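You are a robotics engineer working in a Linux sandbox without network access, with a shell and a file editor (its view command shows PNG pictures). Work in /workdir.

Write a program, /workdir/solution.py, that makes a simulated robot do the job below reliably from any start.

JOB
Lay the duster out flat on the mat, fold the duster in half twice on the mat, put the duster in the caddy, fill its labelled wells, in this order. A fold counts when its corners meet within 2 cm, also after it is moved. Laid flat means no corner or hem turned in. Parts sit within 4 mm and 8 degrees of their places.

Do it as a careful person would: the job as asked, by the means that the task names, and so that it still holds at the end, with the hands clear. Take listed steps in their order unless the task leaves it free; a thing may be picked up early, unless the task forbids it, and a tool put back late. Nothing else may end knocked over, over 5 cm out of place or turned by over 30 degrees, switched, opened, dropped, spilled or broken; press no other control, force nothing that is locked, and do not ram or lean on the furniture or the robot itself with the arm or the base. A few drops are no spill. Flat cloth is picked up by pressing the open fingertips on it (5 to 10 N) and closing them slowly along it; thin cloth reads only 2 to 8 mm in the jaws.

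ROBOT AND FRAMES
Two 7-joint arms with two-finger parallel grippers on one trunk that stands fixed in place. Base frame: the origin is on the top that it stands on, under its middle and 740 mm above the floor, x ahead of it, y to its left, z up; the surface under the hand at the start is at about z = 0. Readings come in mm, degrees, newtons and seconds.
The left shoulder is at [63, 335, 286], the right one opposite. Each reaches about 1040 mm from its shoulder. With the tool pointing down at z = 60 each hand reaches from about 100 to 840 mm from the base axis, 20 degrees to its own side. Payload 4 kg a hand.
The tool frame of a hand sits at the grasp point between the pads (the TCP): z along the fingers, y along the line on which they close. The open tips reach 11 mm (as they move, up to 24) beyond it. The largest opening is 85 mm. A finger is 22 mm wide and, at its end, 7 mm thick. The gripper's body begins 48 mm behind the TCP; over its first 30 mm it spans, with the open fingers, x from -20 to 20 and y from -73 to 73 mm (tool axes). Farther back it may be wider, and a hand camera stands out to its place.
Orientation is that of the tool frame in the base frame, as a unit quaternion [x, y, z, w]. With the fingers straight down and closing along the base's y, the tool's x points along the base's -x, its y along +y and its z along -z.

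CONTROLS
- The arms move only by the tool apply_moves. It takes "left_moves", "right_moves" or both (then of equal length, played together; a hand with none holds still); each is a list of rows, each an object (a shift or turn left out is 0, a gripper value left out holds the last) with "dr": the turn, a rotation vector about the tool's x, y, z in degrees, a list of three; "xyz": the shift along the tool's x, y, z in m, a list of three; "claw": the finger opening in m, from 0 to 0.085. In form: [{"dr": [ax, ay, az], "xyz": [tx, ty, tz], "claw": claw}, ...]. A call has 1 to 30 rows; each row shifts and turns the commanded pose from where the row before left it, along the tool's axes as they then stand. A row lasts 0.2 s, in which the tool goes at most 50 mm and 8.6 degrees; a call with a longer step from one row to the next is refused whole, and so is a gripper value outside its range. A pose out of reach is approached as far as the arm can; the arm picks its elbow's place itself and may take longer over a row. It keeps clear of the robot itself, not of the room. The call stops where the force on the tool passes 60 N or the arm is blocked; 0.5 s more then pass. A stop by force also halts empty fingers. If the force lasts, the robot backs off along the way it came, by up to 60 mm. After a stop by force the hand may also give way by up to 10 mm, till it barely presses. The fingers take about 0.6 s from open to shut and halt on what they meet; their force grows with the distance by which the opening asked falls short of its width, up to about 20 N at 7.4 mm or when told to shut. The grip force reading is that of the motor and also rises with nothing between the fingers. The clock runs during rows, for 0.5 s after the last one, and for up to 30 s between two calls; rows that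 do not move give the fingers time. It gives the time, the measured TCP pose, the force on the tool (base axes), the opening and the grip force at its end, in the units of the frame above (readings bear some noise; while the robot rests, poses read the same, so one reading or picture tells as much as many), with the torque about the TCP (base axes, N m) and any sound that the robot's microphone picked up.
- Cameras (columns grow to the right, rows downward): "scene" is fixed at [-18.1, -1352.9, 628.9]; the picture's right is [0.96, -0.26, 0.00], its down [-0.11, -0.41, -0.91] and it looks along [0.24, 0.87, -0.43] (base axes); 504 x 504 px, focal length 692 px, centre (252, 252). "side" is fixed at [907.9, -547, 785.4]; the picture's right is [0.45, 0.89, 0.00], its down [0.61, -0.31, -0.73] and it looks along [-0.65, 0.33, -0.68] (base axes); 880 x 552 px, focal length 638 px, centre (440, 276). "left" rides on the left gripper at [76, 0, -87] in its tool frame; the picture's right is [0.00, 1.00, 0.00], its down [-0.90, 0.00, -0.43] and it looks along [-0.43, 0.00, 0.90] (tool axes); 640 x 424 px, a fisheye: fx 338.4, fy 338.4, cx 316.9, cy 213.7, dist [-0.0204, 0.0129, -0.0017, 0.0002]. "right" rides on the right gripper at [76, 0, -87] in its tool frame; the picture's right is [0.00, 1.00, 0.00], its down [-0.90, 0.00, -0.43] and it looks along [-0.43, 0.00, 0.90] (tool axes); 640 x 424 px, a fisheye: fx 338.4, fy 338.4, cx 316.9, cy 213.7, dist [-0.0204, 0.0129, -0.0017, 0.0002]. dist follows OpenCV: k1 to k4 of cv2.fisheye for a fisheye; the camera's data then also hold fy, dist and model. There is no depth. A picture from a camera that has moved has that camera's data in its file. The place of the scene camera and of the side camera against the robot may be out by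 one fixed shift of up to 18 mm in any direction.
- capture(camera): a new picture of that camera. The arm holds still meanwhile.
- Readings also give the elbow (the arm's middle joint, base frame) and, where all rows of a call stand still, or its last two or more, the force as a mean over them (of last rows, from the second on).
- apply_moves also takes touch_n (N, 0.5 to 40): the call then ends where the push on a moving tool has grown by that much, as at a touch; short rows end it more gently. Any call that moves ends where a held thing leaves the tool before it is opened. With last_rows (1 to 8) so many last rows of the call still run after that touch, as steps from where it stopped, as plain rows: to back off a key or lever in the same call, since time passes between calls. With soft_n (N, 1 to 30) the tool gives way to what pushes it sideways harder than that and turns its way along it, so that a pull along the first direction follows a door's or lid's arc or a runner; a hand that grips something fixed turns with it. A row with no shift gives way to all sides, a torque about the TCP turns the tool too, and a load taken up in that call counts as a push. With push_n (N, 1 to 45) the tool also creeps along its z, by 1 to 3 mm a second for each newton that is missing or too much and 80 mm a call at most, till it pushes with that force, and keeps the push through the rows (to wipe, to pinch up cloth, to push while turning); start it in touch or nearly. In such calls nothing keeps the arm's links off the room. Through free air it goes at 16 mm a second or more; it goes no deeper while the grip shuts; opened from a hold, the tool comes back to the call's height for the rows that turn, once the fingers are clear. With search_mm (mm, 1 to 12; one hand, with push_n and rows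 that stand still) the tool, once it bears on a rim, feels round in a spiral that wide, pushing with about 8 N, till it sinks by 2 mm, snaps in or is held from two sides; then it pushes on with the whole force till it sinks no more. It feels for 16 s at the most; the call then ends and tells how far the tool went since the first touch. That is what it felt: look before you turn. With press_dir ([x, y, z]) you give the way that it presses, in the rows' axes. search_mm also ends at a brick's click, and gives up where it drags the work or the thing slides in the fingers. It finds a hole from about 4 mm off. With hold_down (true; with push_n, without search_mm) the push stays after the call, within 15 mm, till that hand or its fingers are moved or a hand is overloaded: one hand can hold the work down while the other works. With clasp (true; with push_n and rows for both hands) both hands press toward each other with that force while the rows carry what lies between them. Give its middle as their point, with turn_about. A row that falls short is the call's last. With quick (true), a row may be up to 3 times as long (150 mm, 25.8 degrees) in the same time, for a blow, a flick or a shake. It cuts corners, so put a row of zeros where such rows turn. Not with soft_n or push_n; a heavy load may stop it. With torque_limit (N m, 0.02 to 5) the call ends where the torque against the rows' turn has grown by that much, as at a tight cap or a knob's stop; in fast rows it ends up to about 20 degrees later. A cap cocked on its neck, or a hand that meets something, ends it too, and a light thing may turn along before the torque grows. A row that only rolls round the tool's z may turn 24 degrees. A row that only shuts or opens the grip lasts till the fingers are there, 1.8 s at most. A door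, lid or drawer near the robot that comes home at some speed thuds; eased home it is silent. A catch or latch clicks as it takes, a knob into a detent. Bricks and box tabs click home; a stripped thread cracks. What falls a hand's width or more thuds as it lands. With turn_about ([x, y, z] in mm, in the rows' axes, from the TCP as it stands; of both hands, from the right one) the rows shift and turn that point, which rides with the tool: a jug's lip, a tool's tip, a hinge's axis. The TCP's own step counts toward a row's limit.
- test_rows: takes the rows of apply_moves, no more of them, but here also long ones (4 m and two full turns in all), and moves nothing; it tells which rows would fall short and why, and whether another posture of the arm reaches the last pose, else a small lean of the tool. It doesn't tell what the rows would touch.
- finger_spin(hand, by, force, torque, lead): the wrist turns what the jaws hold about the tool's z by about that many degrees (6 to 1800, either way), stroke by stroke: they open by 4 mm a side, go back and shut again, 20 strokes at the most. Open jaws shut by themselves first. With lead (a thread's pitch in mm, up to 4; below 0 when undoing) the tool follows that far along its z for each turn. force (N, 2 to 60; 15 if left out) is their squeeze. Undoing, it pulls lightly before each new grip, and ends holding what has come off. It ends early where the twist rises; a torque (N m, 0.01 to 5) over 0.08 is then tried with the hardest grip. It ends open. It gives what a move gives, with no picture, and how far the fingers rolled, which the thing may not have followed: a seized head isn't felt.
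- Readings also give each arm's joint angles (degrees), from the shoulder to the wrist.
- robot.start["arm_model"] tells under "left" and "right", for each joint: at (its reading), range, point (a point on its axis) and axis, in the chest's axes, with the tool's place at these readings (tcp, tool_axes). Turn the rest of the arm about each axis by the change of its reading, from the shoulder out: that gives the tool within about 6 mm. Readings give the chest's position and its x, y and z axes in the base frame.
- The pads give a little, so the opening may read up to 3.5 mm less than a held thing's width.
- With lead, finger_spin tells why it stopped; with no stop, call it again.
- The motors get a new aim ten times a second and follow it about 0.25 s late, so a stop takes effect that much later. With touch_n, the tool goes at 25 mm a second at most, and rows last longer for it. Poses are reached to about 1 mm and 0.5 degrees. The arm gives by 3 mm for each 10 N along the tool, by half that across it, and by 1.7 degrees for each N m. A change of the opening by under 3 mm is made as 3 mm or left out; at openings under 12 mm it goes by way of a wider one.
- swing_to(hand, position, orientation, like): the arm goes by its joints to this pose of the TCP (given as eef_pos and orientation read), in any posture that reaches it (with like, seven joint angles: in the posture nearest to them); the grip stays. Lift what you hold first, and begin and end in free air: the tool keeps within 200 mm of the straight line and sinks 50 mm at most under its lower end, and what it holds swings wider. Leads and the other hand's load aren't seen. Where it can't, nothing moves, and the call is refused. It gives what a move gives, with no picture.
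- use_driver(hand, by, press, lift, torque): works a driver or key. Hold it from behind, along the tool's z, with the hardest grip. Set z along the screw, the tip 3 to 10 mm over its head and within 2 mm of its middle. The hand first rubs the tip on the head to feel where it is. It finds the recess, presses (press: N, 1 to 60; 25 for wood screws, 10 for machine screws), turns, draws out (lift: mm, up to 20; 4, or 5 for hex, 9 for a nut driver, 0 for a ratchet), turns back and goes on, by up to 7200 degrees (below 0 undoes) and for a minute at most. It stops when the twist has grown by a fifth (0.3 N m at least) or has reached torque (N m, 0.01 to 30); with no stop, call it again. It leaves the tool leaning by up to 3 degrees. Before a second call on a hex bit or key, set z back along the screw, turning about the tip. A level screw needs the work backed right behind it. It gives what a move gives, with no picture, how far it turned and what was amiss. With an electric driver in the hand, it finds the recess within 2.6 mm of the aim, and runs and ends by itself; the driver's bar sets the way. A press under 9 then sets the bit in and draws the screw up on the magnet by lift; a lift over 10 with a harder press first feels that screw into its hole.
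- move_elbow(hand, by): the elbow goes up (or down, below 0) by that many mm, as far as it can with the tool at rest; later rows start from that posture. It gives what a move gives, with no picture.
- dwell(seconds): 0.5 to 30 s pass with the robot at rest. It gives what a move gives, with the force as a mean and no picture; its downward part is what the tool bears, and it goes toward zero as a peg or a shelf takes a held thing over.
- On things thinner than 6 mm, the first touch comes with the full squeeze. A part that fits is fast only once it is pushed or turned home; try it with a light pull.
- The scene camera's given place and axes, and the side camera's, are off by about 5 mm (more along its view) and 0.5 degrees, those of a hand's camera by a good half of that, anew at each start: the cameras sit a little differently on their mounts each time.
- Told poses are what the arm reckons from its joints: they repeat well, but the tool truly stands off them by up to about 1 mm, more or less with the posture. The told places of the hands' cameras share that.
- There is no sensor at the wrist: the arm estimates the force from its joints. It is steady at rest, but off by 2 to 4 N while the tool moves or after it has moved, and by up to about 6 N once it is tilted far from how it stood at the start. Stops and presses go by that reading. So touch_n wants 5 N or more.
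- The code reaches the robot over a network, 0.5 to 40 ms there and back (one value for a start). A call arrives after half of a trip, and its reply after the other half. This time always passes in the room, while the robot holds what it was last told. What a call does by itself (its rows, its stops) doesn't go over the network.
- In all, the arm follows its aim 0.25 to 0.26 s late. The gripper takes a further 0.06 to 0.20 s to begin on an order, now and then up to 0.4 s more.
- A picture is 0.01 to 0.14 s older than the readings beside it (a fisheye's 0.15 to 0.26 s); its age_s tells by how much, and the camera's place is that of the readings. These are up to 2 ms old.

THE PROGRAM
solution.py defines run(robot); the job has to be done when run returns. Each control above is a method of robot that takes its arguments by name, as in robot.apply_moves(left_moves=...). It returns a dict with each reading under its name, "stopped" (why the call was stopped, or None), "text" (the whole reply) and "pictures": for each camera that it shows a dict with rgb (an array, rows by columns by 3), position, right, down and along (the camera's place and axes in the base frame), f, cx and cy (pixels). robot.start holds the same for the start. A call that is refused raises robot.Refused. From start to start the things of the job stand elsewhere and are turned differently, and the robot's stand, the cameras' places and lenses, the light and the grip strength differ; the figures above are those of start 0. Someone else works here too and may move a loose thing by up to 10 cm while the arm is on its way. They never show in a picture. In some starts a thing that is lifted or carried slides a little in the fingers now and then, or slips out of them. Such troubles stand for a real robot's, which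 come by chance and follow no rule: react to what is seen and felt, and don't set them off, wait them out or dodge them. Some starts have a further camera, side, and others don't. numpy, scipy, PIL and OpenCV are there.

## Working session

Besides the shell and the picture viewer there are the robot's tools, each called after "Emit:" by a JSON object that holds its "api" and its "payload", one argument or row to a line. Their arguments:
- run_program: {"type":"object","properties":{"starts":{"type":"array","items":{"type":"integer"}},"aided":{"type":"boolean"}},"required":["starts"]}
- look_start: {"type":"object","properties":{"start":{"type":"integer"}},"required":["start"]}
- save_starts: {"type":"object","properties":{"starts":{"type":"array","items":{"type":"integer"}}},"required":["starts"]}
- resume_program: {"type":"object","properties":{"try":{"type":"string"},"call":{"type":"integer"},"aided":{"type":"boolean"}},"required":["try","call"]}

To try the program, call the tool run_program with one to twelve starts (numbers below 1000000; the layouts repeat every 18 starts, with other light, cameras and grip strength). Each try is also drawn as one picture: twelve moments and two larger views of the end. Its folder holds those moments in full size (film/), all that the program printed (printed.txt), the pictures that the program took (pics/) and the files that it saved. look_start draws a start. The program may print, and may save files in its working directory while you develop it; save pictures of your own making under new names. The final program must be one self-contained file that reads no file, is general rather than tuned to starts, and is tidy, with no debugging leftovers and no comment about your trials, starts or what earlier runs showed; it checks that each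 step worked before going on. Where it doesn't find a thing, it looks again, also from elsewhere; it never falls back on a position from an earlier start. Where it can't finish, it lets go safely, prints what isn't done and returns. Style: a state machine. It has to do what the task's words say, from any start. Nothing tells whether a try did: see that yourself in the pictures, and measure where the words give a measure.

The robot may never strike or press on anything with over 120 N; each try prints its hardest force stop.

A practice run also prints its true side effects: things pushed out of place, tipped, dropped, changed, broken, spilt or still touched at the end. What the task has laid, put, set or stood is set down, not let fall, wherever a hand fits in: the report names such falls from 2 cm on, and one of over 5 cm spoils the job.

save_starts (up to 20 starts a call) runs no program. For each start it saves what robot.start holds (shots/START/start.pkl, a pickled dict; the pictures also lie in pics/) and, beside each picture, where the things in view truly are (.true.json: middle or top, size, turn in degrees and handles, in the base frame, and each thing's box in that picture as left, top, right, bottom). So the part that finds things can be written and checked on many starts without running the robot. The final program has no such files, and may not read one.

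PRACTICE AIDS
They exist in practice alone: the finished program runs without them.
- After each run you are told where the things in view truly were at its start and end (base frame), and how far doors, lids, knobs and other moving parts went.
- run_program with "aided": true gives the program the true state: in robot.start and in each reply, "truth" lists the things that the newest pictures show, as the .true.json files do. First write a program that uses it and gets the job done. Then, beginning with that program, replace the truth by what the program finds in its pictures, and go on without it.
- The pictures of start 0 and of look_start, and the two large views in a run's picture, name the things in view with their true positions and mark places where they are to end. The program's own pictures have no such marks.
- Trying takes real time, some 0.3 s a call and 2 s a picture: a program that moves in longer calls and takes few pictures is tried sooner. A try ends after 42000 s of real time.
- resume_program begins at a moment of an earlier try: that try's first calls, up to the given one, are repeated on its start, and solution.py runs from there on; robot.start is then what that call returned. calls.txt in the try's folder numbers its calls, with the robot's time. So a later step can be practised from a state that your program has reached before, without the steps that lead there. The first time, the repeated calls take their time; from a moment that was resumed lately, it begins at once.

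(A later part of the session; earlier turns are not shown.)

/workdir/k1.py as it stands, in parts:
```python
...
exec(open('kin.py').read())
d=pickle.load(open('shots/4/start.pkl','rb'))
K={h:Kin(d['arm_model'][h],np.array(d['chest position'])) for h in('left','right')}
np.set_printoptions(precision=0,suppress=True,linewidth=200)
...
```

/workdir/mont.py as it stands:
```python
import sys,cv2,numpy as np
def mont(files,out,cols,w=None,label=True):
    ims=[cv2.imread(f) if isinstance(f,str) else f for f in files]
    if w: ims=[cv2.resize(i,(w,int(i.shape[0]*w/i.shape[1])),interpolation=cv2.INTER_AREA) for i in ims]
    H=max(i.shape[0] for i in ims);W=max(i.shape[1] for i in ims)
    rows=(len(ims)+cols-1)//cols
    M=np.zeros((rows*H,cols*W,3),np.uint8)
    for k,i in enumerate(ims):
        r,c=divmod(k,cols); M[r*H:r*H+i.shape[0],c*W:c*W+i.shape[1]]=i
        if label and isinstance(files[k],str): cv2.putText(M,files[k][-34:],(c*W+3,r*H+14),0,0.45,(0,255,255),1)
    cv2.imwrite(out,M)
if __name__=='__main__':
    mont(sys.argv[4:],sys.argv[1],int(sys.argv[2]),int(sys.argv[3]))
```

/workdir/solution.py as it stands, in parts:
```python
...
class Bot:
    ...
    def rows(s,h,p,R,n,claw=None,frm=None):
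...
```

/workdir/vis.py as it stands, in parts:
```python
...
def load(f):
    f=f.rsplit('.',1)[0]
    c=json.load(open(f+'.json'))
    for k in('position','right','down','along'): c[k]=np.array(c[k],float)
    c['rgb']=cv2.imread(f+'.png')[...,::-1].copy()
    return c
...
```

View /workdir/v/a.png

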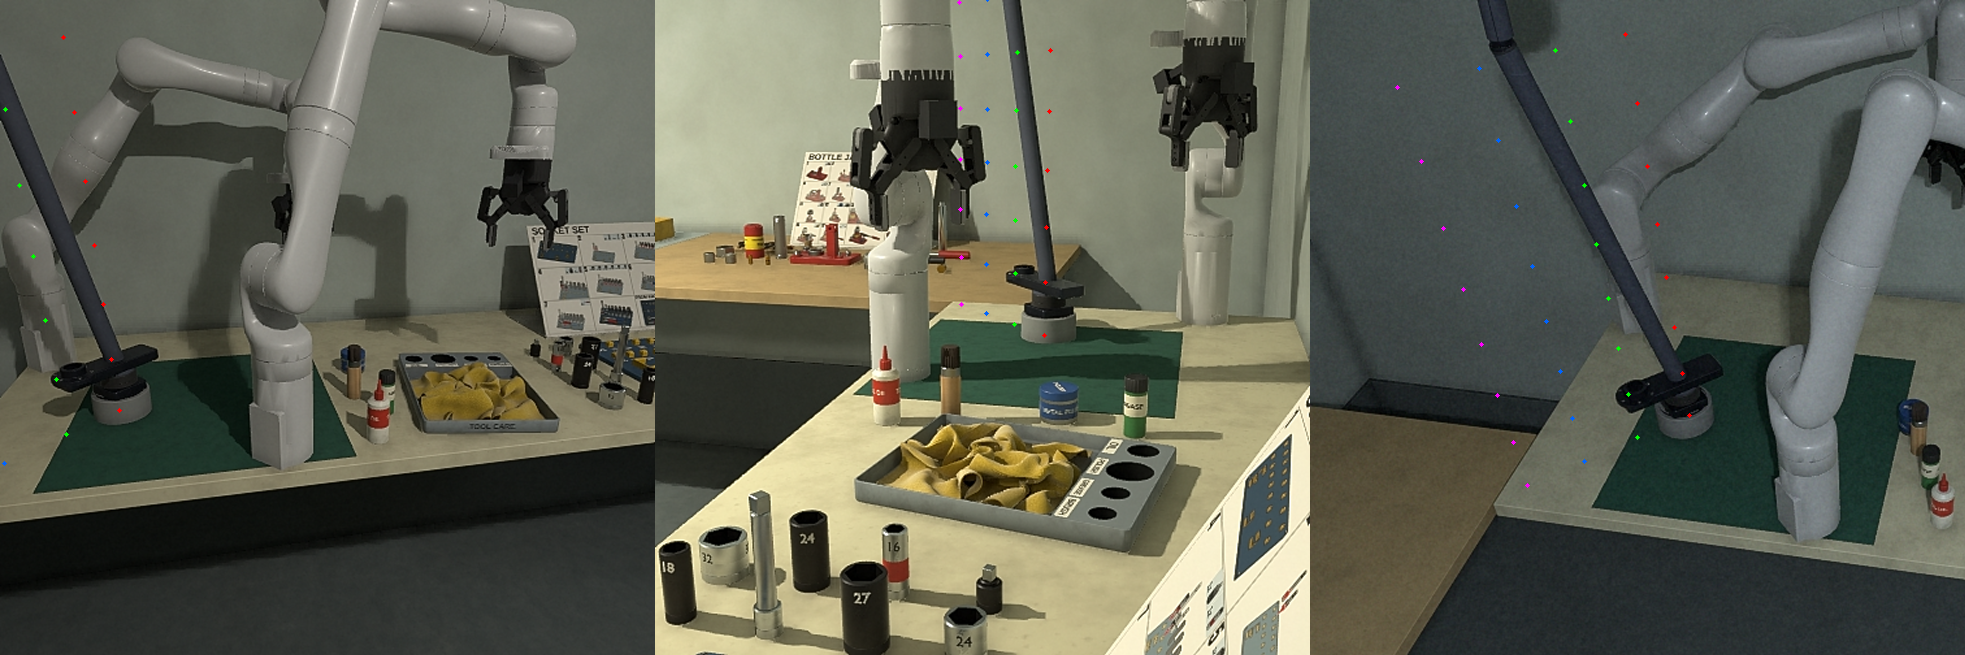

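```bash
cd /workdir; cat > lib1.py <<'E'
import math, time, pickle
import numpy as np, cv2
from scipy.spatial.transform import Rotation as Rot
np.set_printoptions(precision=1,suppress=True,linewidth=200)
T=Rot.from_euler('z',-45,degrees=True); O=np.array([110.,-103,0])
def B(p): return O+T.apply(np.array(p,float))
def U(p): return T.inv().apply(np.array(p,float)-O)
def hv(a): return np.array([math.cos(math.radians(a)),math.sin(math.radians(a)),0.])
def hd(d): return math.degrees(math.atan2(d[1],d[0]))
Z=np.array([0,0,1.])
def ori(cam,lean=0.,toward=None):
    toward=cam if toward is None else toward
    return Rot.from_rotvec(hv(toward+90)*math.radians(lean))*Rot.from_euler('z',cam+180,degrees=True)*Rot.from_quat([0,1,0,0])
def ext(g): return 11+math.sqrt(57.5**2-(g/2-5.5)**2)-44
def tcp(tip,R,g=0):
    a=R.apply(Z); return np.array(tip,float)-a*ext(g)+Z*11*abs(R.apply([1,0,0])[2])
class Kin:
    def __init__(s,m,chest):
        s.at=np.array(m['at']);s.rng=np.array(m['range']);s.pt=U(np.array(m['point'])+chest)
        s.ax=T.inv().apply(np.array(m['axis']));s.ax/=np.linalg.norm(s.ax,axis=1)[:,None]
        s.tcp=U(np.array(m['tcp'])+chest); s.R=(T.inv()*Rot.from_matrix(np.array(m['tool_axes']).T)).as_matrix()
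        s.sg=np.sign(s.ax[0][2])
    def fk(s,q):
        R=np.eye(3);t=np.zeros(3);P=[];A=[]
        for i in range(7):
            p=R@s.pt[i]+t;a=R@s.ax[i];P.append(p);A.append(a)
            Ri=cv2.Rodrigues(a*math.radians(q[i]-s.at[i]))[0]
            R=Ri@R;t=Ri@(t-p)+p
        return R@s.tcp+t,R@s.R,np.array(P),np.array(A)
    def ik(s,p,R,q0,rest=0):
        q=np.array(q0,float);R=R.as_matrix()
        for it in range(60):
            t,Rt,P,A=s.fk(q)
            e=np.r_[p-t,300*cv2.Rodrigues(R@Rt.T)[0].ravel()]
            J=np.vstack([np.cross(A,t-P).T,300*A.T])
            Ji=J.T@np.linalg.inv(J@J.T+100*np.eye(6))
            d=Ji@e
            z=np.zeros(7); z[2]=-math.radians(q[2]-rest)*.5
            d+=z-Ji@(J@z)
            d*=min(1,.4/np.abs(d).max())
            q=np.clip(q+np.degrees(d),s.rng[:,0],s.rng[:,1])
            if np.abs(d).max()<1e-3:break
        return q,np.linalg.norm(e)
    def solve(s,p,R,rest=0):
        h=hd(p-R.apply([0,0,310])-s.pt[0]); j7=(h-hd(R.apply([1,0,0]))+180)%360-180
        return s.ik(p,R,[s.sg*(h-45),20,0,100,0,60,-s.sg*j7],rest)
HANDS=('left','right')
class Bot:
    def __init__(s,robot):
        s.r=robot; s.last=robot.start
        m=robot.start.get('arm_model') or pickle.loads(MODEL)
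        s.K={h:Kin(m[h],np.array(robot.start['chest position'])) for h in HANDS}
    def pose(s,h): return U(s.last[h+'_eef_pos']),T.inv()*Rot.from_quat(s.last[h+'_orientation'])
    def path(s,step=40,astep=8,pad=0,**kw):
        """each hand: list of (pos,R[,claw]) waypoints"""
        W={h:kw.pop(h) for h in HANDS if h in kw}
        cur={h:s.pose(h) for h in W}; rows={h:[] for h in W}
        for k in range(len(next(iter(W.values())))):
            n=1;tg={}
            for h in W:
                w=W[h][k];p0,R0=cur[h]
                p=p0 if w[0] is None else np.array(w[0],float);R=R0 if w[1] is None else w[1]
                tg[h]=p,R,(w[2] if len(w)>2 else None)
                n=max(n,math.ceil(np.linalg.norm(p-p0)/step),math.ceil(np.degrees((R0.inv()*R).magnitude())/astep))
            for h,(p,R,c) in tg.items():
                p0,R0=cur[h];rv=(R0.inv()*R).as_rotvec()
                for i in range(n):
                    r={'xyz':((R0*Rot.from_rotvec(rv*i/n)).inv().apply((p-p0)/n)/1000).tolist(),'dr':np.degrees(rv/n).tolist()}
                    if c is not None:r['claw']=c/1000
                    rows[h].append(r)
                cur[h]=p,R
        for h in W: rows[h]+=[{}]*pad
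        for i in range(0,len(rows[h]),30):
            s.call('apply_moves',W,**{h+'_moves':v[i:i+30] for h,v in rows.items()},**kw)
            if s.last['stopped']: break
        return s.last
    def go(s,**kw): return s.path(**{k:([v] if k in HANDS else v) for k,v in kw.items()})
    def call(s,name,hs,**kw):
        t=time.time(); s.last=getattr(s.r,name)(**kw); s.show(hs,time.time()-t); return s.last
    def swing(s,h,p,R,rest=0):
        p=np.array(p,float);q,e=s.K[h].solve(p,R,rest)
        print('swing',h,q,round(e,1))
        return s.call('swing_to',[h],hand=h,position=B(p).tolist(),orientation=(T*R).as_quat().tolist(),like=q.tolist())
    def show(s,hs,dt=0):
        L=s.last
        for h in hs:
            print(f"t={L['clock']:.1f} rt={dt:.0f} {h[0]} {U(L[h+'_eef_pos'])} F={L[h+'_wrist_force']} gap={L[h+'_finger_gap']} g={L[h+'_grip_force']} J={np.round(L[h+'_joint angles']).astype(int)} elb={np.round(U(L[h+'_elbow'])).astype(int)} {L['stopped'] or ''}")
    def cap(s,*cs):
        for c in cs: r=s.r.capture(camera=c)
        s.seen=r; return s.duster(r)
    def duster(s,r=None):
        t=thing(r or s.last,'duster')
        if t:
            print('   duster',U(t['centre']),'own',np.round(U(t['own_corners'])).astype(int).tolist(),'open',t['lies_open'],'top',t['top_z'],{k:v for k,v in t.items() if k not in('name','centre','own_corners','lies_open','top_z','corners','box')})
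            return U(t['own_corners'])
    def pinch(s,h,p,R,op=30,zs=4,push=7,steps=6,hover=45):
        s.go(**{h:(tcp(np.r_[p[:2],zs+hover],R,op),R,op)})
        s.go(**{h:(tcp(np.r_[p[:2],zs+4],R,op),R,op)})
        s.call('apply_moves',[h],**{h+'_moves':[{}]*3+[{'claw':op*(1-(i+1)/steps)/1000} for i in range(steps)]+[{}]*2},push_n=push,press_dir=R.inv().apply(-Z).tolist())
        s.duster()
def thing(r,name):
    for t in r.get('truth') or []:
        if name in t['name'] and 'centre' in t: return t
E
python3 - <<'E'
import pickle
d=pickle.load(open('shots/4/start.pkl','rb'))
open('lib1.py','a').write('MODEL='+repr(pickle.dumps(d['arm_model']))+'\n')
E
cat > e3.py <<'E'
ITEMS={'oil':(35,50),'polish':(52,32),'grease':(30,45),'brush':(26,45)}
def park(b):
    base=b.K['right'].pt[0]
    it={n:U(thing(b.r.start,n)['centre']) for n in ITEMS}
    order=sorted(it,key=lambda n:-np.linalg.norm((it[n]-base)[:2]))
    for k,n in enumerate(order):
        d,z=ITEMS[n];p=np.r_[it[n][:2],z];h=hd(p-base);R=ori(h,35)
        b.swing('right',p+Z*130,R)
        b.go(right=(None,None,d+22))
        b.go(right=(p,R))
        b.go(right=(None,None,0),pad=3)
        b.go(right=(p+Z*110,R))
        q=np.array([620-75*k,300,z]);R2=ori(180,35)
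        b.path(right=[((p+q)/2+Z*110,ori((h+180)/2,35)),(q+Z*110,R2)])
        b.go(right=(q+Z*.5,R2))
        b.go(right=(None,None,d+22),pad=2)
        b.go(right=(q+Z*130,R2))
    b.cap('side')
def run(robot):
    b=Bot(robot)
    c=b.duster(robot.start)
    p,R=b.pose('left')
    b.go(left=([150,200,300],R))
    b.swing('left',[-50,150,250],ori(-45))
    park(b)
    m=c.mean(0)
    e=(c[0]-c[3])*[1,1,0];e/=np.linalg.norm(e);n=np.cross(Z,e)
    pl=c[3]+e*28+n*16; pr=c[0]+(n-e)*23
    RL=ori(hd(n),-25); RR=ori(hd(n)-45,12)
    b.swing('right',pr+Z*200,RR)
    b.cap('right')
    b.pinch('right',pr,RR,hover=70)
    b.cap('right')
    b.swing('left',pl+[-80,30,200],RL)
    b.cap('left')
    b.pinch('left',pl,RL,hover=70)
    b.cap('left')
    b.go(left=(pl+Z*100,None),right=(pr+Z*100,None),step=25)
    b.cap('left','right','side')
E
cat lib1.py e3.py > solution.py
cat > last.sh <<'E'
D=${1:-$(ls -d runs/* | tail -1)}; echo $D; cat $D/printed.txt | tail -${2:-70}; python3 mont.py v/a.png 3 640 $(ls $D/pics/*.png | grep -v /000_ | tail -12)
E
```

```text
(no output)
```

Emit:
{"api": "run_program", "payload": {
  "starts": [4],
  "aided": true
}}

```text
start 4: the program ran to its end; ended at 111 s after 55 calls; force stops 0; side effects: duster is still touched; picture: runs/005_start4/film.png
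truly, at the start (base frame, mm): duster middle [393.0, -526.0, 17.0], its own corners [[247.0, -512.0, 12.0], [364.0, -676.0, 5.0], [498.0, -587.0, 5.0], [402.0, -381.0, 5.0]], 34% lying open; mat top [110.0, -103.0, 2.0], turned 45.0 degrees; caddy top [391.0, -525.0, 4.0], turned 34.0 degrees; caddy middle [423.0, -503.0, 13.0], turned -56.0 degrees; tool oil dropper middle [174.0, -436.0, 54.0], turned -32.0 degrees; polish tin middle [396.0, -254.0, 23.0], turned 71.0 degrees; grease stick middle [266.0, -404.0, 40.0], turned 110.0 degrees; round brush middle [287.0, -322.0, 53.0], turned -50.0 degrees; deep twenty-four socket middle [585.0, -682.0, 33.0], turned -57.0 degrees; spark plug socket middle [641.0, -623.0, 32.0], turned -66.0 degrees; short thirty-two socket middle [524.0, -744.0, 19.0], turned 151.0 degrees; tall socket extension middle [639.0, -740.0, 63.0], turned -75.0 degrees; deep eighteen socket middle [576.0, -797.0, 33.0], turned 165.0 degrees; drive adaptor middle [705.0, -565.0, 20.0], turned -58.0 degrees; deep twenty-seven socket middle [699.0, -679.0, 33.0], turned -60.0 degrees; short twenty-four socket middle [756.0, -619.0, 19.0], turned 175.0 degrees
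truly, at the end (base frame, mm): duster middle [392.0, -524.0, 28.0], its own corners [[262.0, -519.0, 82.0], [362.0, -678.0, 5.0], [497.0, -587.0, 5.0], [393.0, -403.0, 60.0]], 34% lying open; mat top [110.0, -103.0, 2.0], turned 45.0 degrees; caddy top [389.0, -526.0, 4.0], turned 35.0 degrees; caddy middle [421.0, -504.0, 13.0], turned -55.0 degrees; tool oil dropper middle [601.0, -171.0, 54.0], turned 146.0 degrees; polish tin middle [488.0, -234.0, 23.0], turned 67.0 degrees; grease stick middle [652.0, -227.0, 40.0], turned -96.0 degrees; round brush middle [708.0, -276.0, 53.0], turned 85.0 degrees; spark plug socket middle [641.0, -623.0, 32.0], turned -66.0 degrees; deep twenty-four socket middle [585.0, -682.0, 33.0], turned -57.0 degrees; short thirty-two socket middle [524.0, -744.0, 19.0], turned 151.0 degrees; drive adaptor middle [705.0, -565.0, 20.0], turned -58.0 degrees; deep twenty-seven socket middle [699.0, -679.0, 33.0], turned -60.0 degrees; tall socket extension middle [639.0, -740.0, 63.0], turned -75.0 degrees; deep eighteen socket middle [576.0, -797.0, 33.0], turned 165.0 degrees; short twenty-four socket middle [756.0, -619.0, 19.0], turned 175.0 degrees
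 0.0] gap=57.7 g=0.1 J=[ 16  55 -31  94  76  62  46] elb=[297  99 532] 
t=83.3 rt=1 r [395.3 299.7 179.9] F=[0.0, -0.4, -0.3] gap=57.7 g=0.0 J=[ 12  43 -37  89  65  71  61] elb=[284  39 597] 
   duster [499.2 -99.   17. ] own [[386, -192, 12], [585, -226, 5], [617, -68, 5], [403, 10, 5]] open 0.34 top 55.0 {}
swing right [-49.6  10.2  -0.1 115.9  -9.6  62.7 -40.3] 0.0
t=89.0 rt=3 r [ 411.  -171.1  212.2] F=[0.0, -1.4, -0.6] gap=57.7 g=0.1 J=[-46  10   4 116 -10  63 -39] elb=[ 199 -203  700] 
   duster [499.2 -99.   17. ] own [[386, -192, 12], [585, -226, 5], [617, -68, 5], [403, 10, 5]] open 0.34 top 55.0 {}
t=90.9 rt=1 r [ 414.4 -175.8  100.4] F=[-0.2, 0.0, 0.9] gap=30.5 g=0.0 J=[-49  24   1 125 -14  41 -33] elb=[ 292 -214  672] 
t=92.0 rt=2 r [ 413.9 -175.4   32.9] F=[-0.1, -0.7, 0.9] gap=30.5 g=0.0 J=[-50  34   0 128 -17  28 -30] elb=[ 360 -223  634] 
t=99.9 rt=41 r [ 414.6 -175.7   31.2] F=[-0.4, -0.5, 6.5] gap=2.0 g=7.6 J=[-51  34  -1 128 -17  27 -29] elb=[ 360 -224  634] 
   duster [ 497.8 -101.8   17. ] own [[393, -188, 5], [585, -228, 5], [616, -69, 5], [402, 8, 5]] open 0.35 top 52.0 {}
   duster [ 497.8 -101.8   17. ] own [[393, -188, 5], [585, -228, 5], [616, -69, 5], [402, 8, 5]] open 0.35 top 52.0 {}
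swing left [ 69.4  45.8   0.2  61.5  10.5  49.5 -24.7] 0.0
t=103.0 rt=16 l [336.7  10.5 204.1] F=[-0.8, -0.2, 2.2] gap=85.1 g=0.0 J=[ 69  46   0  61  11  50 -25] elb=[-63 152 578] 
   duster [ 497.8 -101.8   17. ] own [[393, -188, 5], [585, -228, 5], [616, -69, 5], [402, 8, 5]] open 0.35 top 52.0 {}
t=104.4 rt=7 l [406.9 -18.1 101.1] F=[0.5, 0.5, 2.1] gap=30.5 g=0.1 J=[ 69  64   0  44  10  50 -24] elb=[  4 122 474] 
t=105.3 rt=5 l [407.  -18.7  34.1] F=[0.3, 0.6, 3.3] gap=30.5 g=0.0 J=[ 70  68   1  46  11  42 -26] elb=[ 15 113 443] 
t=109.2 rt=23 l [408.1 -19.4  32. ] F=[0.1, 0.9, 6.7] gap=2.5 g=24.7 J=[ 70  68   1  46  11  42 -26] elb=[ 15 113 442] 
   duster [ 498.5 -101.1   17. ] own [[393, -188, 5], [585, -228, 5], [616, -69, 5], [405, -5, 5]] open 0.35 top 52.0 {}
   duster [ 498.5 -101.1   17. ] own [[393, -188, 5], [585, -228, 5], [616, -69, 5], [405, -5, 5]] open 0.35 top 52.0 {}
t=111.3 rt=9 l [416.1 -18.8 100.9] F=[0.6, 0.0, 2.7] gap=2.5 g=25.0 J=[ 69  65   0  40  10  52 -24] elb=[ 10 120 462] 
t=111.3 rt=9 r [ 410.5 -170.7  108.8] F=[-0.1, -0.2, 1.8] gap=2.0 g=7.7 J=[-47  22   3 125 -14  42 -34] elb=[ 282 -207  676] 
   duster [497.1 -98.3  28. ] own [[402, -187, 82], [585, -228, 5], [616, -69, 5], [412, -12, 60]] open 0.34 top 94.0 {}
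```

```bash
cd /workdir; sh last.sh
```

```text
runs/005_start4
   duster [499.2 -99.   17. ] own [[386, -192, 12], [585, -226, 5], [617, -68, 5], [403, 10, 5]] open 0.34 top 55.0 {}
t=1.3 rt=1 l [149.2 200.  300.5] F=[-1.4, 0.3, 1.6] gap=85.1 g=0.0 J=[ 53  26   0  74   0  80 127] elb=[-158  250  663] 
swing left [ 67.1   5.   -0.1 112.5   0.   62.4  22.7] 0.0
t=7.3 rt=3 l [-49.9 150.3 249.7] F=[0.9, 0.9, -0.1] gap=85.1 g=0.1 J=[ 68   5   1 113   0  62  23] elb=[-305  261  705] 
swing right [12.7 40.4  0.1 87.1  0.  87.6  0.2] 0.0
t=14.9 rt=5 r [308.9  95.7 162. ] F=[-0.3, -1.0, 1.6] gap=85.1 g=0.1 J=[12 40 -1 87  0 88  0] elb=[277  31 606] 
t=15.8 rt=1 r [308.9  95.7 161.9] F=[-0.3, -1.0, 1.7] gap=73.9 g=0.1 J=[12 40 -1 87  0 88  0] elb=[277  31 606] 
t=17.3 rt=1 r [309.   95.3  31.8] F=[-0.3, -0.8, 1.0] gap=73.9 g=0.0 J=[12 53 -1 91  1 71  0] elb=[311  85 539] 
t=19.2 rt=1 r [309.   95.2  31.8] F=[-0.4, -0.8, 1.0] gap=0.0 g=17.1 J=[12 53 -1 91  1 71  0] elb=[310  84 539] 
t=20.3 rt=1 r [309.1  95.7 142.9] F=[-0.6, -1.5, 1.3] gap=0.0 g=18.0 J=[12 42 -1 88  0 84  0] elb=[282  36 600] 
t=24.1 rt=3 r [619.6 300.3 139.4] F=[-0.8, -1.6, 0.1] gap=0.0 g=17.7 J=[  5  51 -15  71  55  52  90] elb=[339  52 551] 
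t=25.2 rt=1 r [619.8 300.9  32.4] F=[0.9, -0.7, -0.4] gap=0.0 g=17.3 J=[ 8 60 -9 74 60 43 79] elb=[349  90 499] 
t=26.9 rt=1 r [619.4 300.5  32.2] F=[0.5, -0.5, -0.6] gap=73.9 g=0.1 J=[ 8 60 -9 74 60 43 79] elb=[349  90 499] 
t=28.2 rt=1 r [620.3 298.5 161.3] F=[0.1, -1.3, -0.5] gap=73.6 g=0.0 J=[  5  49 -15  71  53  53  92] elb=[334  42 563] 
swing right [  1.8  27.2   0.  110.3   0.1  77.5   0.1] 0.0
t=33.5 rt=3 r [279.9 -29.3 174.8] F=[-1.0, -1.3, 0.6] gap=73.9 g=0.1 J=[  2  27   0 110   0  78   0] elb=[260 -59 660] 
t=34.4 rt=1 r [279.9 -29.3 174.8] F=[-0.9, -1.3, 0.6] gap=47.6 g=0.0 J=[  2  27   0 110   0  78   0] elb=[260 -59 660] 
t=35.8 rt=1 r [280.4 -30.5  45.1] F=[-0.7, -2.1, 0.5] gap=47.9 g=0.0 J=[  2  44   0 115   0  56   0] elb=[327  13 591] 
t=37.5 rt=2 r [280.4 -30.6  45.2] F=[-1.6, -1.1, 0.9] gap=26.9 g=24.7 J=[  2  44   0 115   0  56   0] elb=[327  13 591] 
t=38.6 rt=1 r [280.2 -29.8 155.5] F=[-0.4, -0.5, -0.7] gap=26.9 g=24.9 J=[  2  29   0 112   0  74   0] elb=[269 -50 654] 
t=42.7 rt=4 r [543.3 301.1 151.6] F=[0.2, -0.8, -0.3] gap=26.9 g=25.0 J=[  9  46 -18  80  58  55  80] elb=[307  47 578] 
t=43.8 rt=1 r [545.1 300.6  46.4] F=[-0.1, -1.0, 0.4] gap=26.9 g=25.0 J=[ 11  55 -13  84  66  46  67] elb=[320  88 528] 
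t=45.3 rt=1 r [545.3 300.6  46.3] F=[0.1, -0.9, 0.7] gap=47.9 g=0.0 J=[ 11  55 -13  84  66  46  67] elb=[320  88 528] 
t=46.6 rt=1 r [545.  300.  175.8] F=[-0.1, -1.4, 0.7] gap=47.9 g=0.1 J=[  8  44 -19  78  56  57  83] elb=[305  36 588] 
swing right [-19.9  26.4  -0.  111.8   0.1  76.8   0.1] 0.1
t=51.4 rt=3 r [ 322.7 -102.1  174.7] F=[-0.9, -0.7, -0.6] gap=47.9 g=0.1 J=[-20  26   0 112   0  77   0] elb=[ 296 -121  663] 
t=52.3 rt=1 r [ 323.  -102.4  174.7] F=[-0.8, -0.8, -0.5] gap=52.1 g=0.0 J=[-20  26   0 112   0  77   0] elb=[ 296 -121  663] 
t=53.6 rt=1 r [ 322.5 -102.5   44.9] F=[-0.5, -1.0, 1.3] gap=52.1 g=0.1 J=[-19  43   1 117   0  56   1] elb=[388 -76 592] 
t=55.3 rt=1 r [ 322.9 -102.7   45. ] F=[-0.6, -1.2, 1.2] gap=28.3 g=24.9 J=[-20  43   1 117   0  55   0] elb=[388 -78 593] 
t=56.4 rt=1 r [ 323.3 -102.1  155.2] F=[-0.7, -1.4, 0.3] gap=28.3 g=24.7 J=[-19  28   1 113   0  73   0] elb=[ 309 -114  655] 
t=60.9 rt=5 r [469.4 299.5 155. ] F=[0.3, -0.2, -1.4] gap=28.3 g=24.9 J=[ 12  44 -25  86  63  61  69] elb=[290  44 590] 
t=62.2 rt=1 r [471.1 300.4  45.6] F=[1.5, -0.5, -0.4] gap=28.3 g=24.5 J=[ 15  54 -19  90  71  52  56] elb=[301  94 536] 
t=63.5 rt=1 r [471.1 300.4  45.6] F=[1.6, -0.5, 0.1] gap=52.4 g=0.0 J=[ 15  54 -19  90  71  52  56] elb=[301  94 536] 
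t=64.8 rt=1 r [469.9 298.7 175.9] F=[1.5, -1.4, 0.3] gap=52.4 g=0.1 J=[ 11  42 -26  86  61  62  71] elb=[287  34 599] 
swing right [-43.2  19.6  -0.1 122.7   0.1  72.7   0.1] 0.1
t=69.0 rt=3 r [ 280.5 -190.4  180.4] F=[-1.0, -1.2, 0.6] gap=52.4 g=0.1 J=[-44  20   0 123   0  73   0] elb=[ 266 -198  682] 
t=70.0 rt=1 r [ 280.5 -190.4  180.4] F=[-0.9, -1.2, 0.6] gap=57.1 g=0.1 J=[-44  20   0 123   0  73   0] elb=[ 266 -198  682] 
t=71.3 rt=1 r [ 280.4 -190.2   49.7] F=[0.5, -0.6, 1.2] gap=57.1 g=0.0 J=[-43  40   0 128   0  47   1] elb=[ 394 -192  610] 
t=73.0 rt=1 r [ 280.4 -190.1   49.4] F=[0.2, -0.5, 0.8] gap=35.6 g=24.5 J=[-43  40   0 128   0  47   0] elb=[ 394 -190  610] 
t=74.1 rt=1 r [ 280.8 -190.3  160.2] F=[0.0, -0.8, -0.7] gap=35.6 g=24.3 J=[-42  22   1 124   0  68   0] elb=[ 283 -194  676] 
t=79.4 rt=5 r [392.4 301.5 161.5] F=[0.2, -0.3, -0.8] gap=35.6 g=24.8 J=[ 14  44 -36  90  66  69  59] elb=[283  48 590] 
t=80.5 rt=1 r [394.9 300.   50.6] F=[0.3, -0.3, -0.5] gap=35.6 g=24.2 J=[ 16  55 -31  94  76  62  46] elb=[297  99 532] 
t=82.0 rt=1 r [395.2 299.5  50.1] F=[0.4, -0.4, 0.0] gap=57.7 g=0.1 J=[ 16  55 -31  94  76  62  46] elb=[297  99 532] 
t=83.3 rt=1 r [395.3 299.7 179.9] F=[0.0, -0.4, -0.3] gap=57.7 g=0.0 J=[ 12  43 -37  89  65  71  61] elb=[284  39 597] 
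   duster [499.2 -99.   17. ] own [[386, -192, 12], [585, -226, 5], [617, -68, 5], [403, 10, 5]] open 0.34 top 55.0 {}
swing right [-49.6  10.2  -0.1 115.9  -9.6  62.7 -40.3] 0.0
t=89.0 rt=3 r [ 411.  -171.1  212.2] F=[0.0, -1.4, -0.6] gap=57.7 g=0.1 J=[-46  10   4 116 -10  63 -39] elb=[ 199 -203  700] 
   duster [499.2 -99.   17. ] own [[386, -192, 12], [585, -226, 5], [617, -68, 5], [403, 10, 5]] open 0.34 top 55.0 {}
t=90.9 rt=1 r [ 414.4 -175.8  100.4] F=[-0.2, 0.0, 0.9] gap=30.5 g=0.0 J=[-49  24   1 125 -14  41 -33] elb=[ 292 -214  672] 
t=92.0 rt=2 r [ 413.9 -175.4   32.9] F=[-0.1, -0.7, 0.9] gap=30.5 g=0.0 J=[-50  34   0 128 -17  28 -30] elb=[ 360 -223  634] 
t=99.9 rt=41 r [ 414.6 -175.7   31.2] F=[-0.4, -0.5, 6.5] gap=2.0 g=7.6 J=[-51  34  -1 128 -17  27 -29] elb=[ 360 -224  634] 
   duster [ 497.8 -101.8   17. ] own [[393, -188, 5], [585, -228, 5], [616, -69, 5], [402, 8, 5]] open 0.35 top 52.0 {}
   duster [ 497.8 -101.8   17. ] own [[393, -188, 5], [585, -228, 5], [616, -69, 5], [402, 8, 5]] open 0.35 top 52.0 {}
swing left [ 69.4  45.8   0.2  61.5  10.5  49.5 -24.7] 0.0
t=103.0 rt=16 l [336.7  10.5 204.1] F=[-0.8, -0.2, 2.2] gap=85.1 g=0.0 J=[ 69  46   0  61  11  50 -25] elb=[-63 152 578] 
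   duster [ 497.8 -101.8   17. ] own [[393, -188, 5], [585, -228, 5], [616, -69, 5], [402, 8, 5]] open 0.35 top 52.0 {}
t=104.4 rt=7 l [406.9 -18.1 101.1] F=[0.5, 0.5, 2.1] gap=30.5 g=0.1 J=[ 69  64   0  44  10  50 -24] elb=[  4 122 474] 
t=105.3 rt=5 l [407.  -18.7  34.1] F=[0.3, 0.6, 3.3] gap=30.5 g=0.0 J=[ 70  68   1  46  11  42 -26] elb=[ 15 113 443] 
t=109.2 rt=23 l [408.1 -19.4  32. ] F=[0.1, 0.9, 6.7] gap=2.5 g=24.7 J=[ 70  68   1  46  11  42 -26] elb=[ 15 113 442] 
   duster [ 498.5 -101.1   17. ] own [[393, -188, 5], [585, -228, 5], [616, -69, 5], [405, -5, 5]] open 0.35 top 52.0 {}
   duster [ 498.5 -101.1   17. ] own [[393, -188, 5], [585, -228, 5], [616, -69, 5], [405, -5, 5]] open 0.35 top 52.0 {}
t=111.3 rt=9 l [416.1 -18.8 100.9] F=[0.6, 0.0, 2.7] gap=2.5 g=25.0 J=[ 69  65   0  40  10  52 -24] elb=[ 10 120 462] 
t=111.3 rt=9 r [ 410.5 -170.7  108.8] F=[-0.1, -0.2, 1.8] gap=2.0 g=7.7 J=[-47  22   3 125 -14  42 -34] elb=[ 282 -207  676] 
   duster [497.1 -98.3  28. ] own [[402, -187, 82], [585, -228, 5], [616, -69, 5], [412, -12, 60]] open 0.34 top 94.0 {}
```

View /workdir/v/a.png

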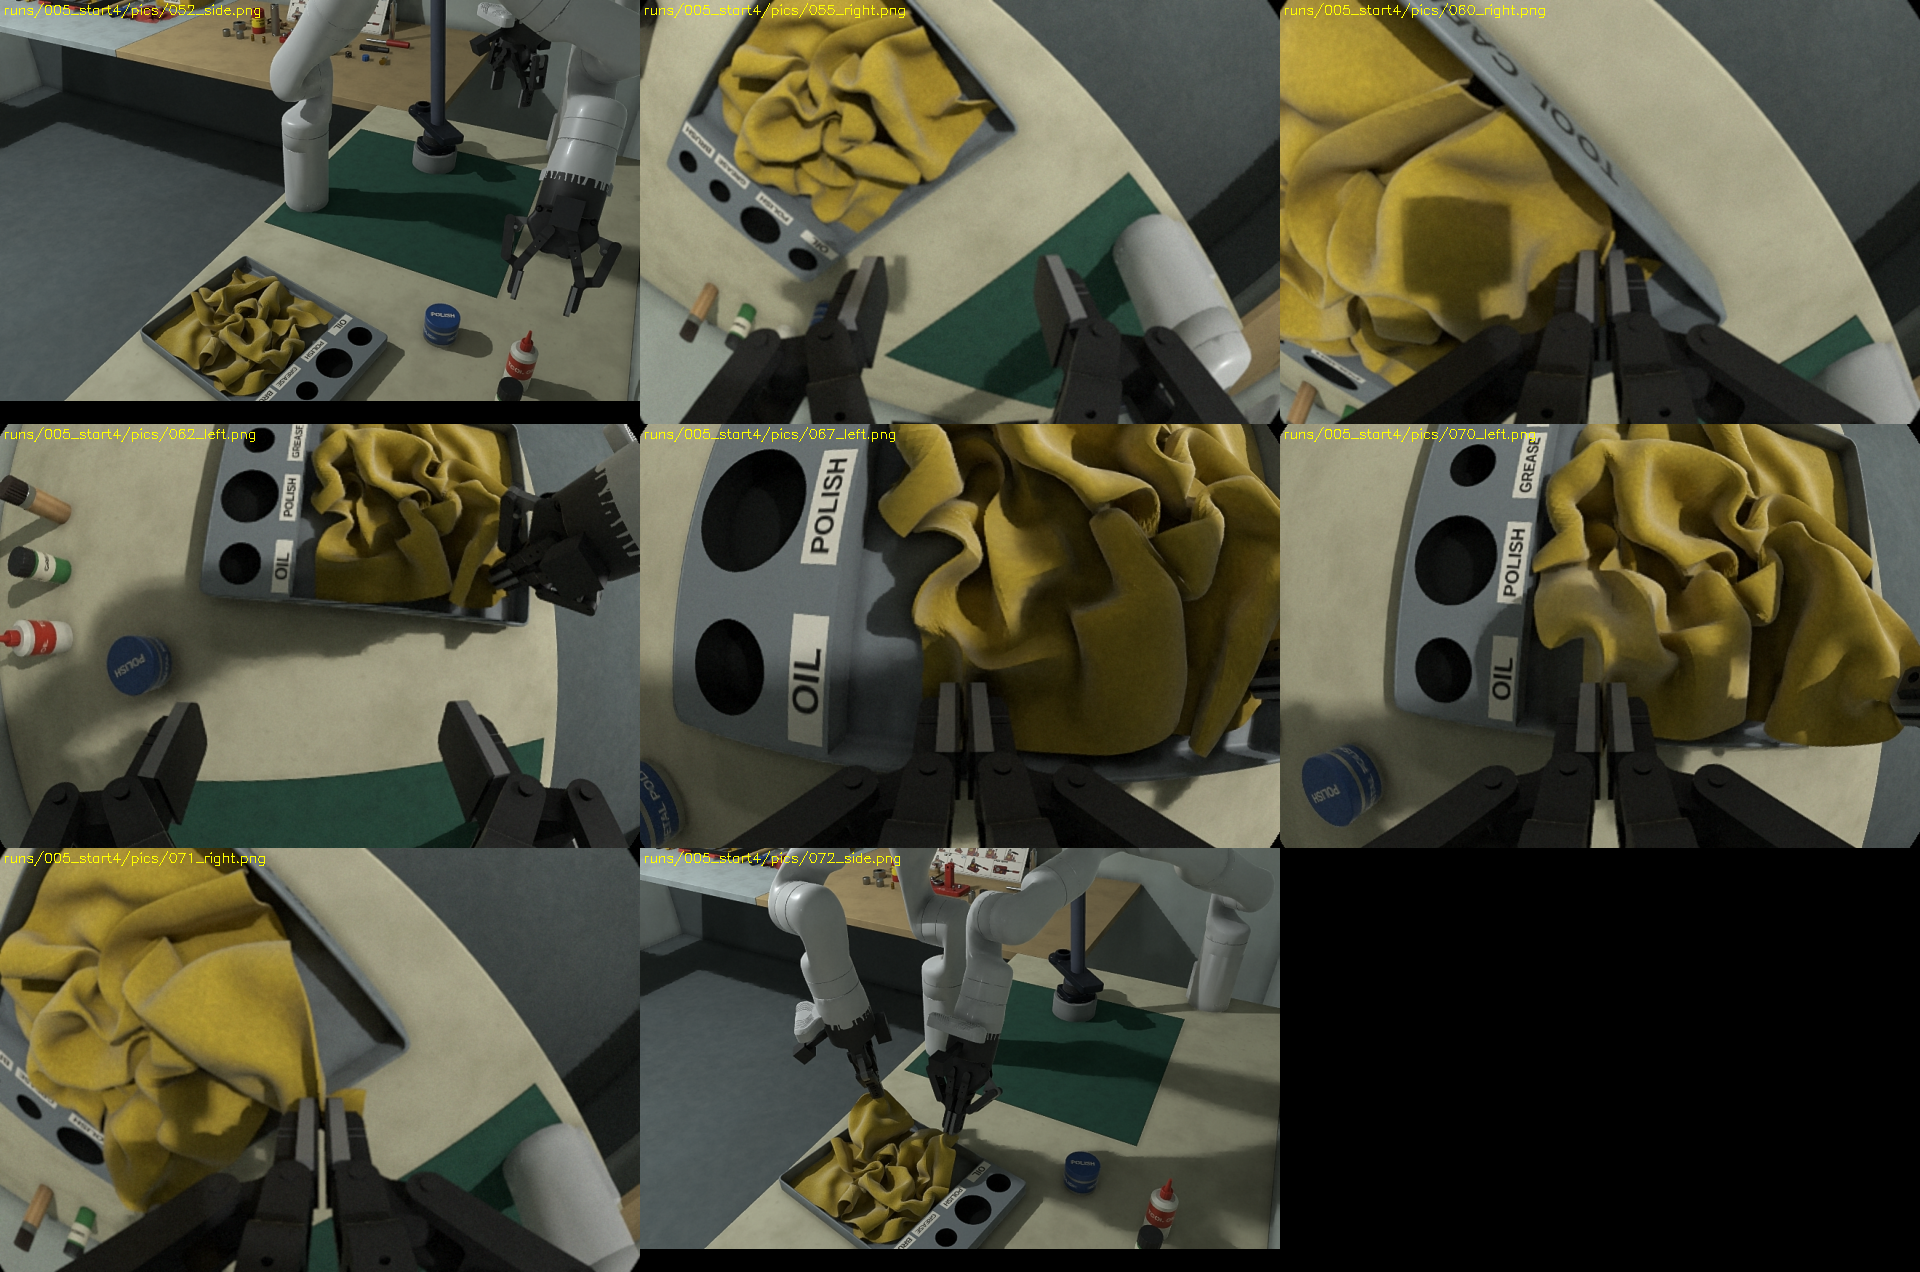

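```bash
cd /workdir; python3 - <<'E'
s=open('lib1.py').read()
s=s.replace("np.set_printoptions(","_log=open('log.txt','w')\n_print=print\ndef print(*a): _print(*a,file=_log,flush=True)\nnp.set_printoptions(",1)
open('lib1.py','w').write(s)
E
sed -i 's/printed.txt/log.txt/' last.sh
cat > e4.py <<'E'
def pair(m,a,S): return np.array(m,float)-hv(a)*S/2,np.array(m,float)+hv(a)*S/2
def run(robot):
    b=Bot(robot)
    b.go(right=(None,None,0))
    L=[];Rr=[]
    for m,a,S,RL,RR in[([370,-60,230],-90,210,ori(0,-25),ori(-45,12)),([300,40,360],-70,255,ori(20,-20),ori(-25,5)),([230,150,410],-40,268,ori(50,-15),ori(5,0)),([110,260,400],0,270,ori(90,10,0),ori(45,0))]:
        l,r=pair(m,a,S);L.append((l,RL));Rr.append((r,RR))
    b.path(left=L,right=Rr,step=30,pad=3)
    b.cap('scene','side','left','right')
    L=[];Rr=[]
    for m,RL,RR in[([105,270,350],ori(90,10,0),ori(45,0)),([100,220,310],ori(90,10,0),ori(45,5)),([92,50,175],ori(90,20,0),ori(45,20))]:
        l,r=pair(m,0,270);L.append((l,RL));Rr.append((r,RR))
    b.path(left=L,right=Rr,step=25)
    b.cap('scene','side')
    RL=ori(90,15,30);RR=ori(45,35)
    b.go(left=(tcp([-56,-102,8],RL),RL),right=(tcp([218,-85,8],RR),RR),step=20)
    b.cap('scene','side','left','right')
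    pl,pr=b.pose('left')[0],b.pose('right')[0]
    b.go(left=(pl+hv(180)*15,None,30),right=(pr+hv(-45)*15,None,30),step=4,pad=2)
    b.go(left=(pl+[0,0,150],None),right=(pr+[40,40,150],None))
    b.cap('scene','side')
E
cat lib1.py e4.py > solution.py; tail -3 runs/005_start4/calls.txt
```

```text
53 111.3 s capture
54 111.3 s capture
55 111.3 s capture
```

Emit:
{"api": "resume_program", "payload": {
  "try": "005_start4",
  "call": 52,
  "aided": true
}}

```text
start 4: the program ran to its end; ended at 128 s after 18 calls; force stops 0; side effects: none; picture: runs/006_start4/film.png
truly, at the start (base frame, mm): duster middle [393.0, -526.0, 17.0], its own corners [[247.0, -512.0, 12.0], [364.0, -676.0, 5.0], [498.0, -587.0, 5.0], [402.0, -381.0, 5.0]], 34% lying open; mat top [110.0, -103.0, 2.0], turned 45.0 degrees; caddy top [391.0, -525.0, 4.0], turned 34.0 degrees; caddy middle [423.0, -503.0, 13.0], turned -56.0 degrees; tool oil dropper middle [174.0, -436.0, 54.0], turned -32.0 degrees; polish tin middle [396.0, -254.0, 23.0], turned 71.0 degrees; grease stick middle [266.0, -404.0, 40.0], turned 110.0 degrees; round brush middle [287.0, -322.0, 53.0], turned -50.0 degrees; deep twenty-four socket middle [585.0, -682.0, 33.0], turned -57.0 degrees; spark plug socket middle [641.0, -623.0, 32.0], turned -66.0 degrees; short thirty-two socket middle [524.0, -744.0, 19.0], turned 151.0 degrees; tall socket extension middle [639.0, -740.0, 63.0], turned -75.0 degrees; deep eighteen socket middle [576.0, -797.0, 33.0], turned 165.0 degrees; drive adaptor middle [705.0, -565.0, 20.0], turned -58.0 degrees; deep twenty-seven socket middle [699.0, -679.0, 33.0], turned -60.0 degrees; short twenty-four socket middle [756.0, -619.0, 19.0], turned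 175.0 degrees
truly, at the end (base frame, mm): duster middle [200.0, -126.0, 4.0], its own corners [[202.0, -364.0, 1.0], [446.0, -147.0, 1.0], [205.0, 116.0, 3.0], [-11.0, -155.0, 3.0]], 91% lying open; mat top [110.0, -103.0, 2.0], turned 45.0 degrees; caddy top [389.0, -526.0, 4.0], turned 35.0 degrees; caddy middle [421.0, -504.0, 13.0], turned -55.0 degrees; tool oil dropper middle [601.0, -171.0, 54.0], turned 146.0 degrees; polish tin middle [488.0, -234.0, 23.0], turned 67.0 degrees; grease stick middle [652.0, -227.0, 40.0], turned -96.0 degrees; round brush middle [708.0, -276.0, 53.0], turned 85.0 degrees
```

```bash
cd /workdir; sh last.sh
```

```text
runs/006_start4
t=112.0 rt=3 r [ 410.7 -170.7  109.1] F=[-0.1, -0.3, 1.7] gap=2.0 g=7.6 J=[-47  22   3 125 -14  42 -34] elb=[ 282 -207  676] 
t=118.5 rt=30 l [-24.7 259.2 400.6] F=[0.4, 0.0, -0.7] gap=2.5 g=24.5 J=[ 62   7  18  82  -2 100 -89] elb=[-286  260  703] 
t=118.5 rt=30 r [242.9 258.3 400.7] F=[0.4, 0.1, 1.6] gap=2.0 g=7.7 J=[  9  26 -38  61  15  98 -42] elb=[235 -54 666] 
   duster [106.8 270.8 233. ] own [[259, 259, 352], [297, 252, 88], [-49, 255, 56], [-37, 236, 368]] open 0.19 top 393.0 {}
t=122.2 rt=16 l [-43.6  49.6 174.8] F=[0.1, 0.7, -0.7] gap=2.5 g=24.8 J=[  79   30    8   97  -13   73 -110] elb=[-166  158  651] 
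t=122.2 rt=16 r [228.   50.2 176.2] F=[-0.5, -0.3, 0.5] gap=2.0 g=7.9 J=[-14  24 -40 113   8  66 -30] elb=[ 274 -113  671] 
   duster [ 90.5 134.4  50. ] own [[234, 37, 128], [288, 258, 1], [-68, 284, 1], [-61, 27, 146]] open 0.71 top 167.0 {}
t=125.0 rt=10 l [-49.8 -99.8  34.6] F=[0.0, 2.2, 2.6] gap=2.5 g=24.7 J=[  89   45    2   98  -23   44 -114] elb=[-122   69  583] 
t=125.0 rt=10 r [227.3 -75.9  33.9] F=[-1.8, -0.6, 0.0] gap=2.0 g=7.8 J=[-18  46 -27 128  20  48 -27] elb=[397 -62 578] 
   duster [79.9 48.8  5. ] own [[233, -81, 3], [269, 206, 1], [-88, 222, 3], [-47, -124, 6]] open 0.89 top 29.0 {}
t=126.7 rt=5 l [-64.7 -99.1  33.9] F=[-1.2, 0.4, -0.8] gap=30.5 g=0.1 J=[  90   44    2  100  -24   43 -114] elb=[-129   69  588] 
t=126.7 rt=5 r [238.5 -85.6  33.6] F=[-1.7, 0.4, 0.0] gap=30.5 g=0.1 J=[-20  46 -26 127  21  48 -25] elb=[401 -71 578] 
t=128.4 rt=2 l [-50.6 -99.8 185. ] F=[0.5, 1.2, 0.5] gap=30.5 g=0.1 J=[  91   31    6   90  -19   65 -122] elb=[-185  118  645] 
t=128.4 rt=2 r [266.6 -35.7 184.3] F=[-1.2, -1.7, 0.2] gap=30.5 g=0.0 J=[-24  30 -35 111   9  79 -18] elb=[ 318 -127  653] 
   duster [79.9 47.4  4. ] own [[250, -120, 1], [269, 206, 1], [-88, 222, 3], [-49, -122, 3]] open 0.91 top 22.0 {}
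```

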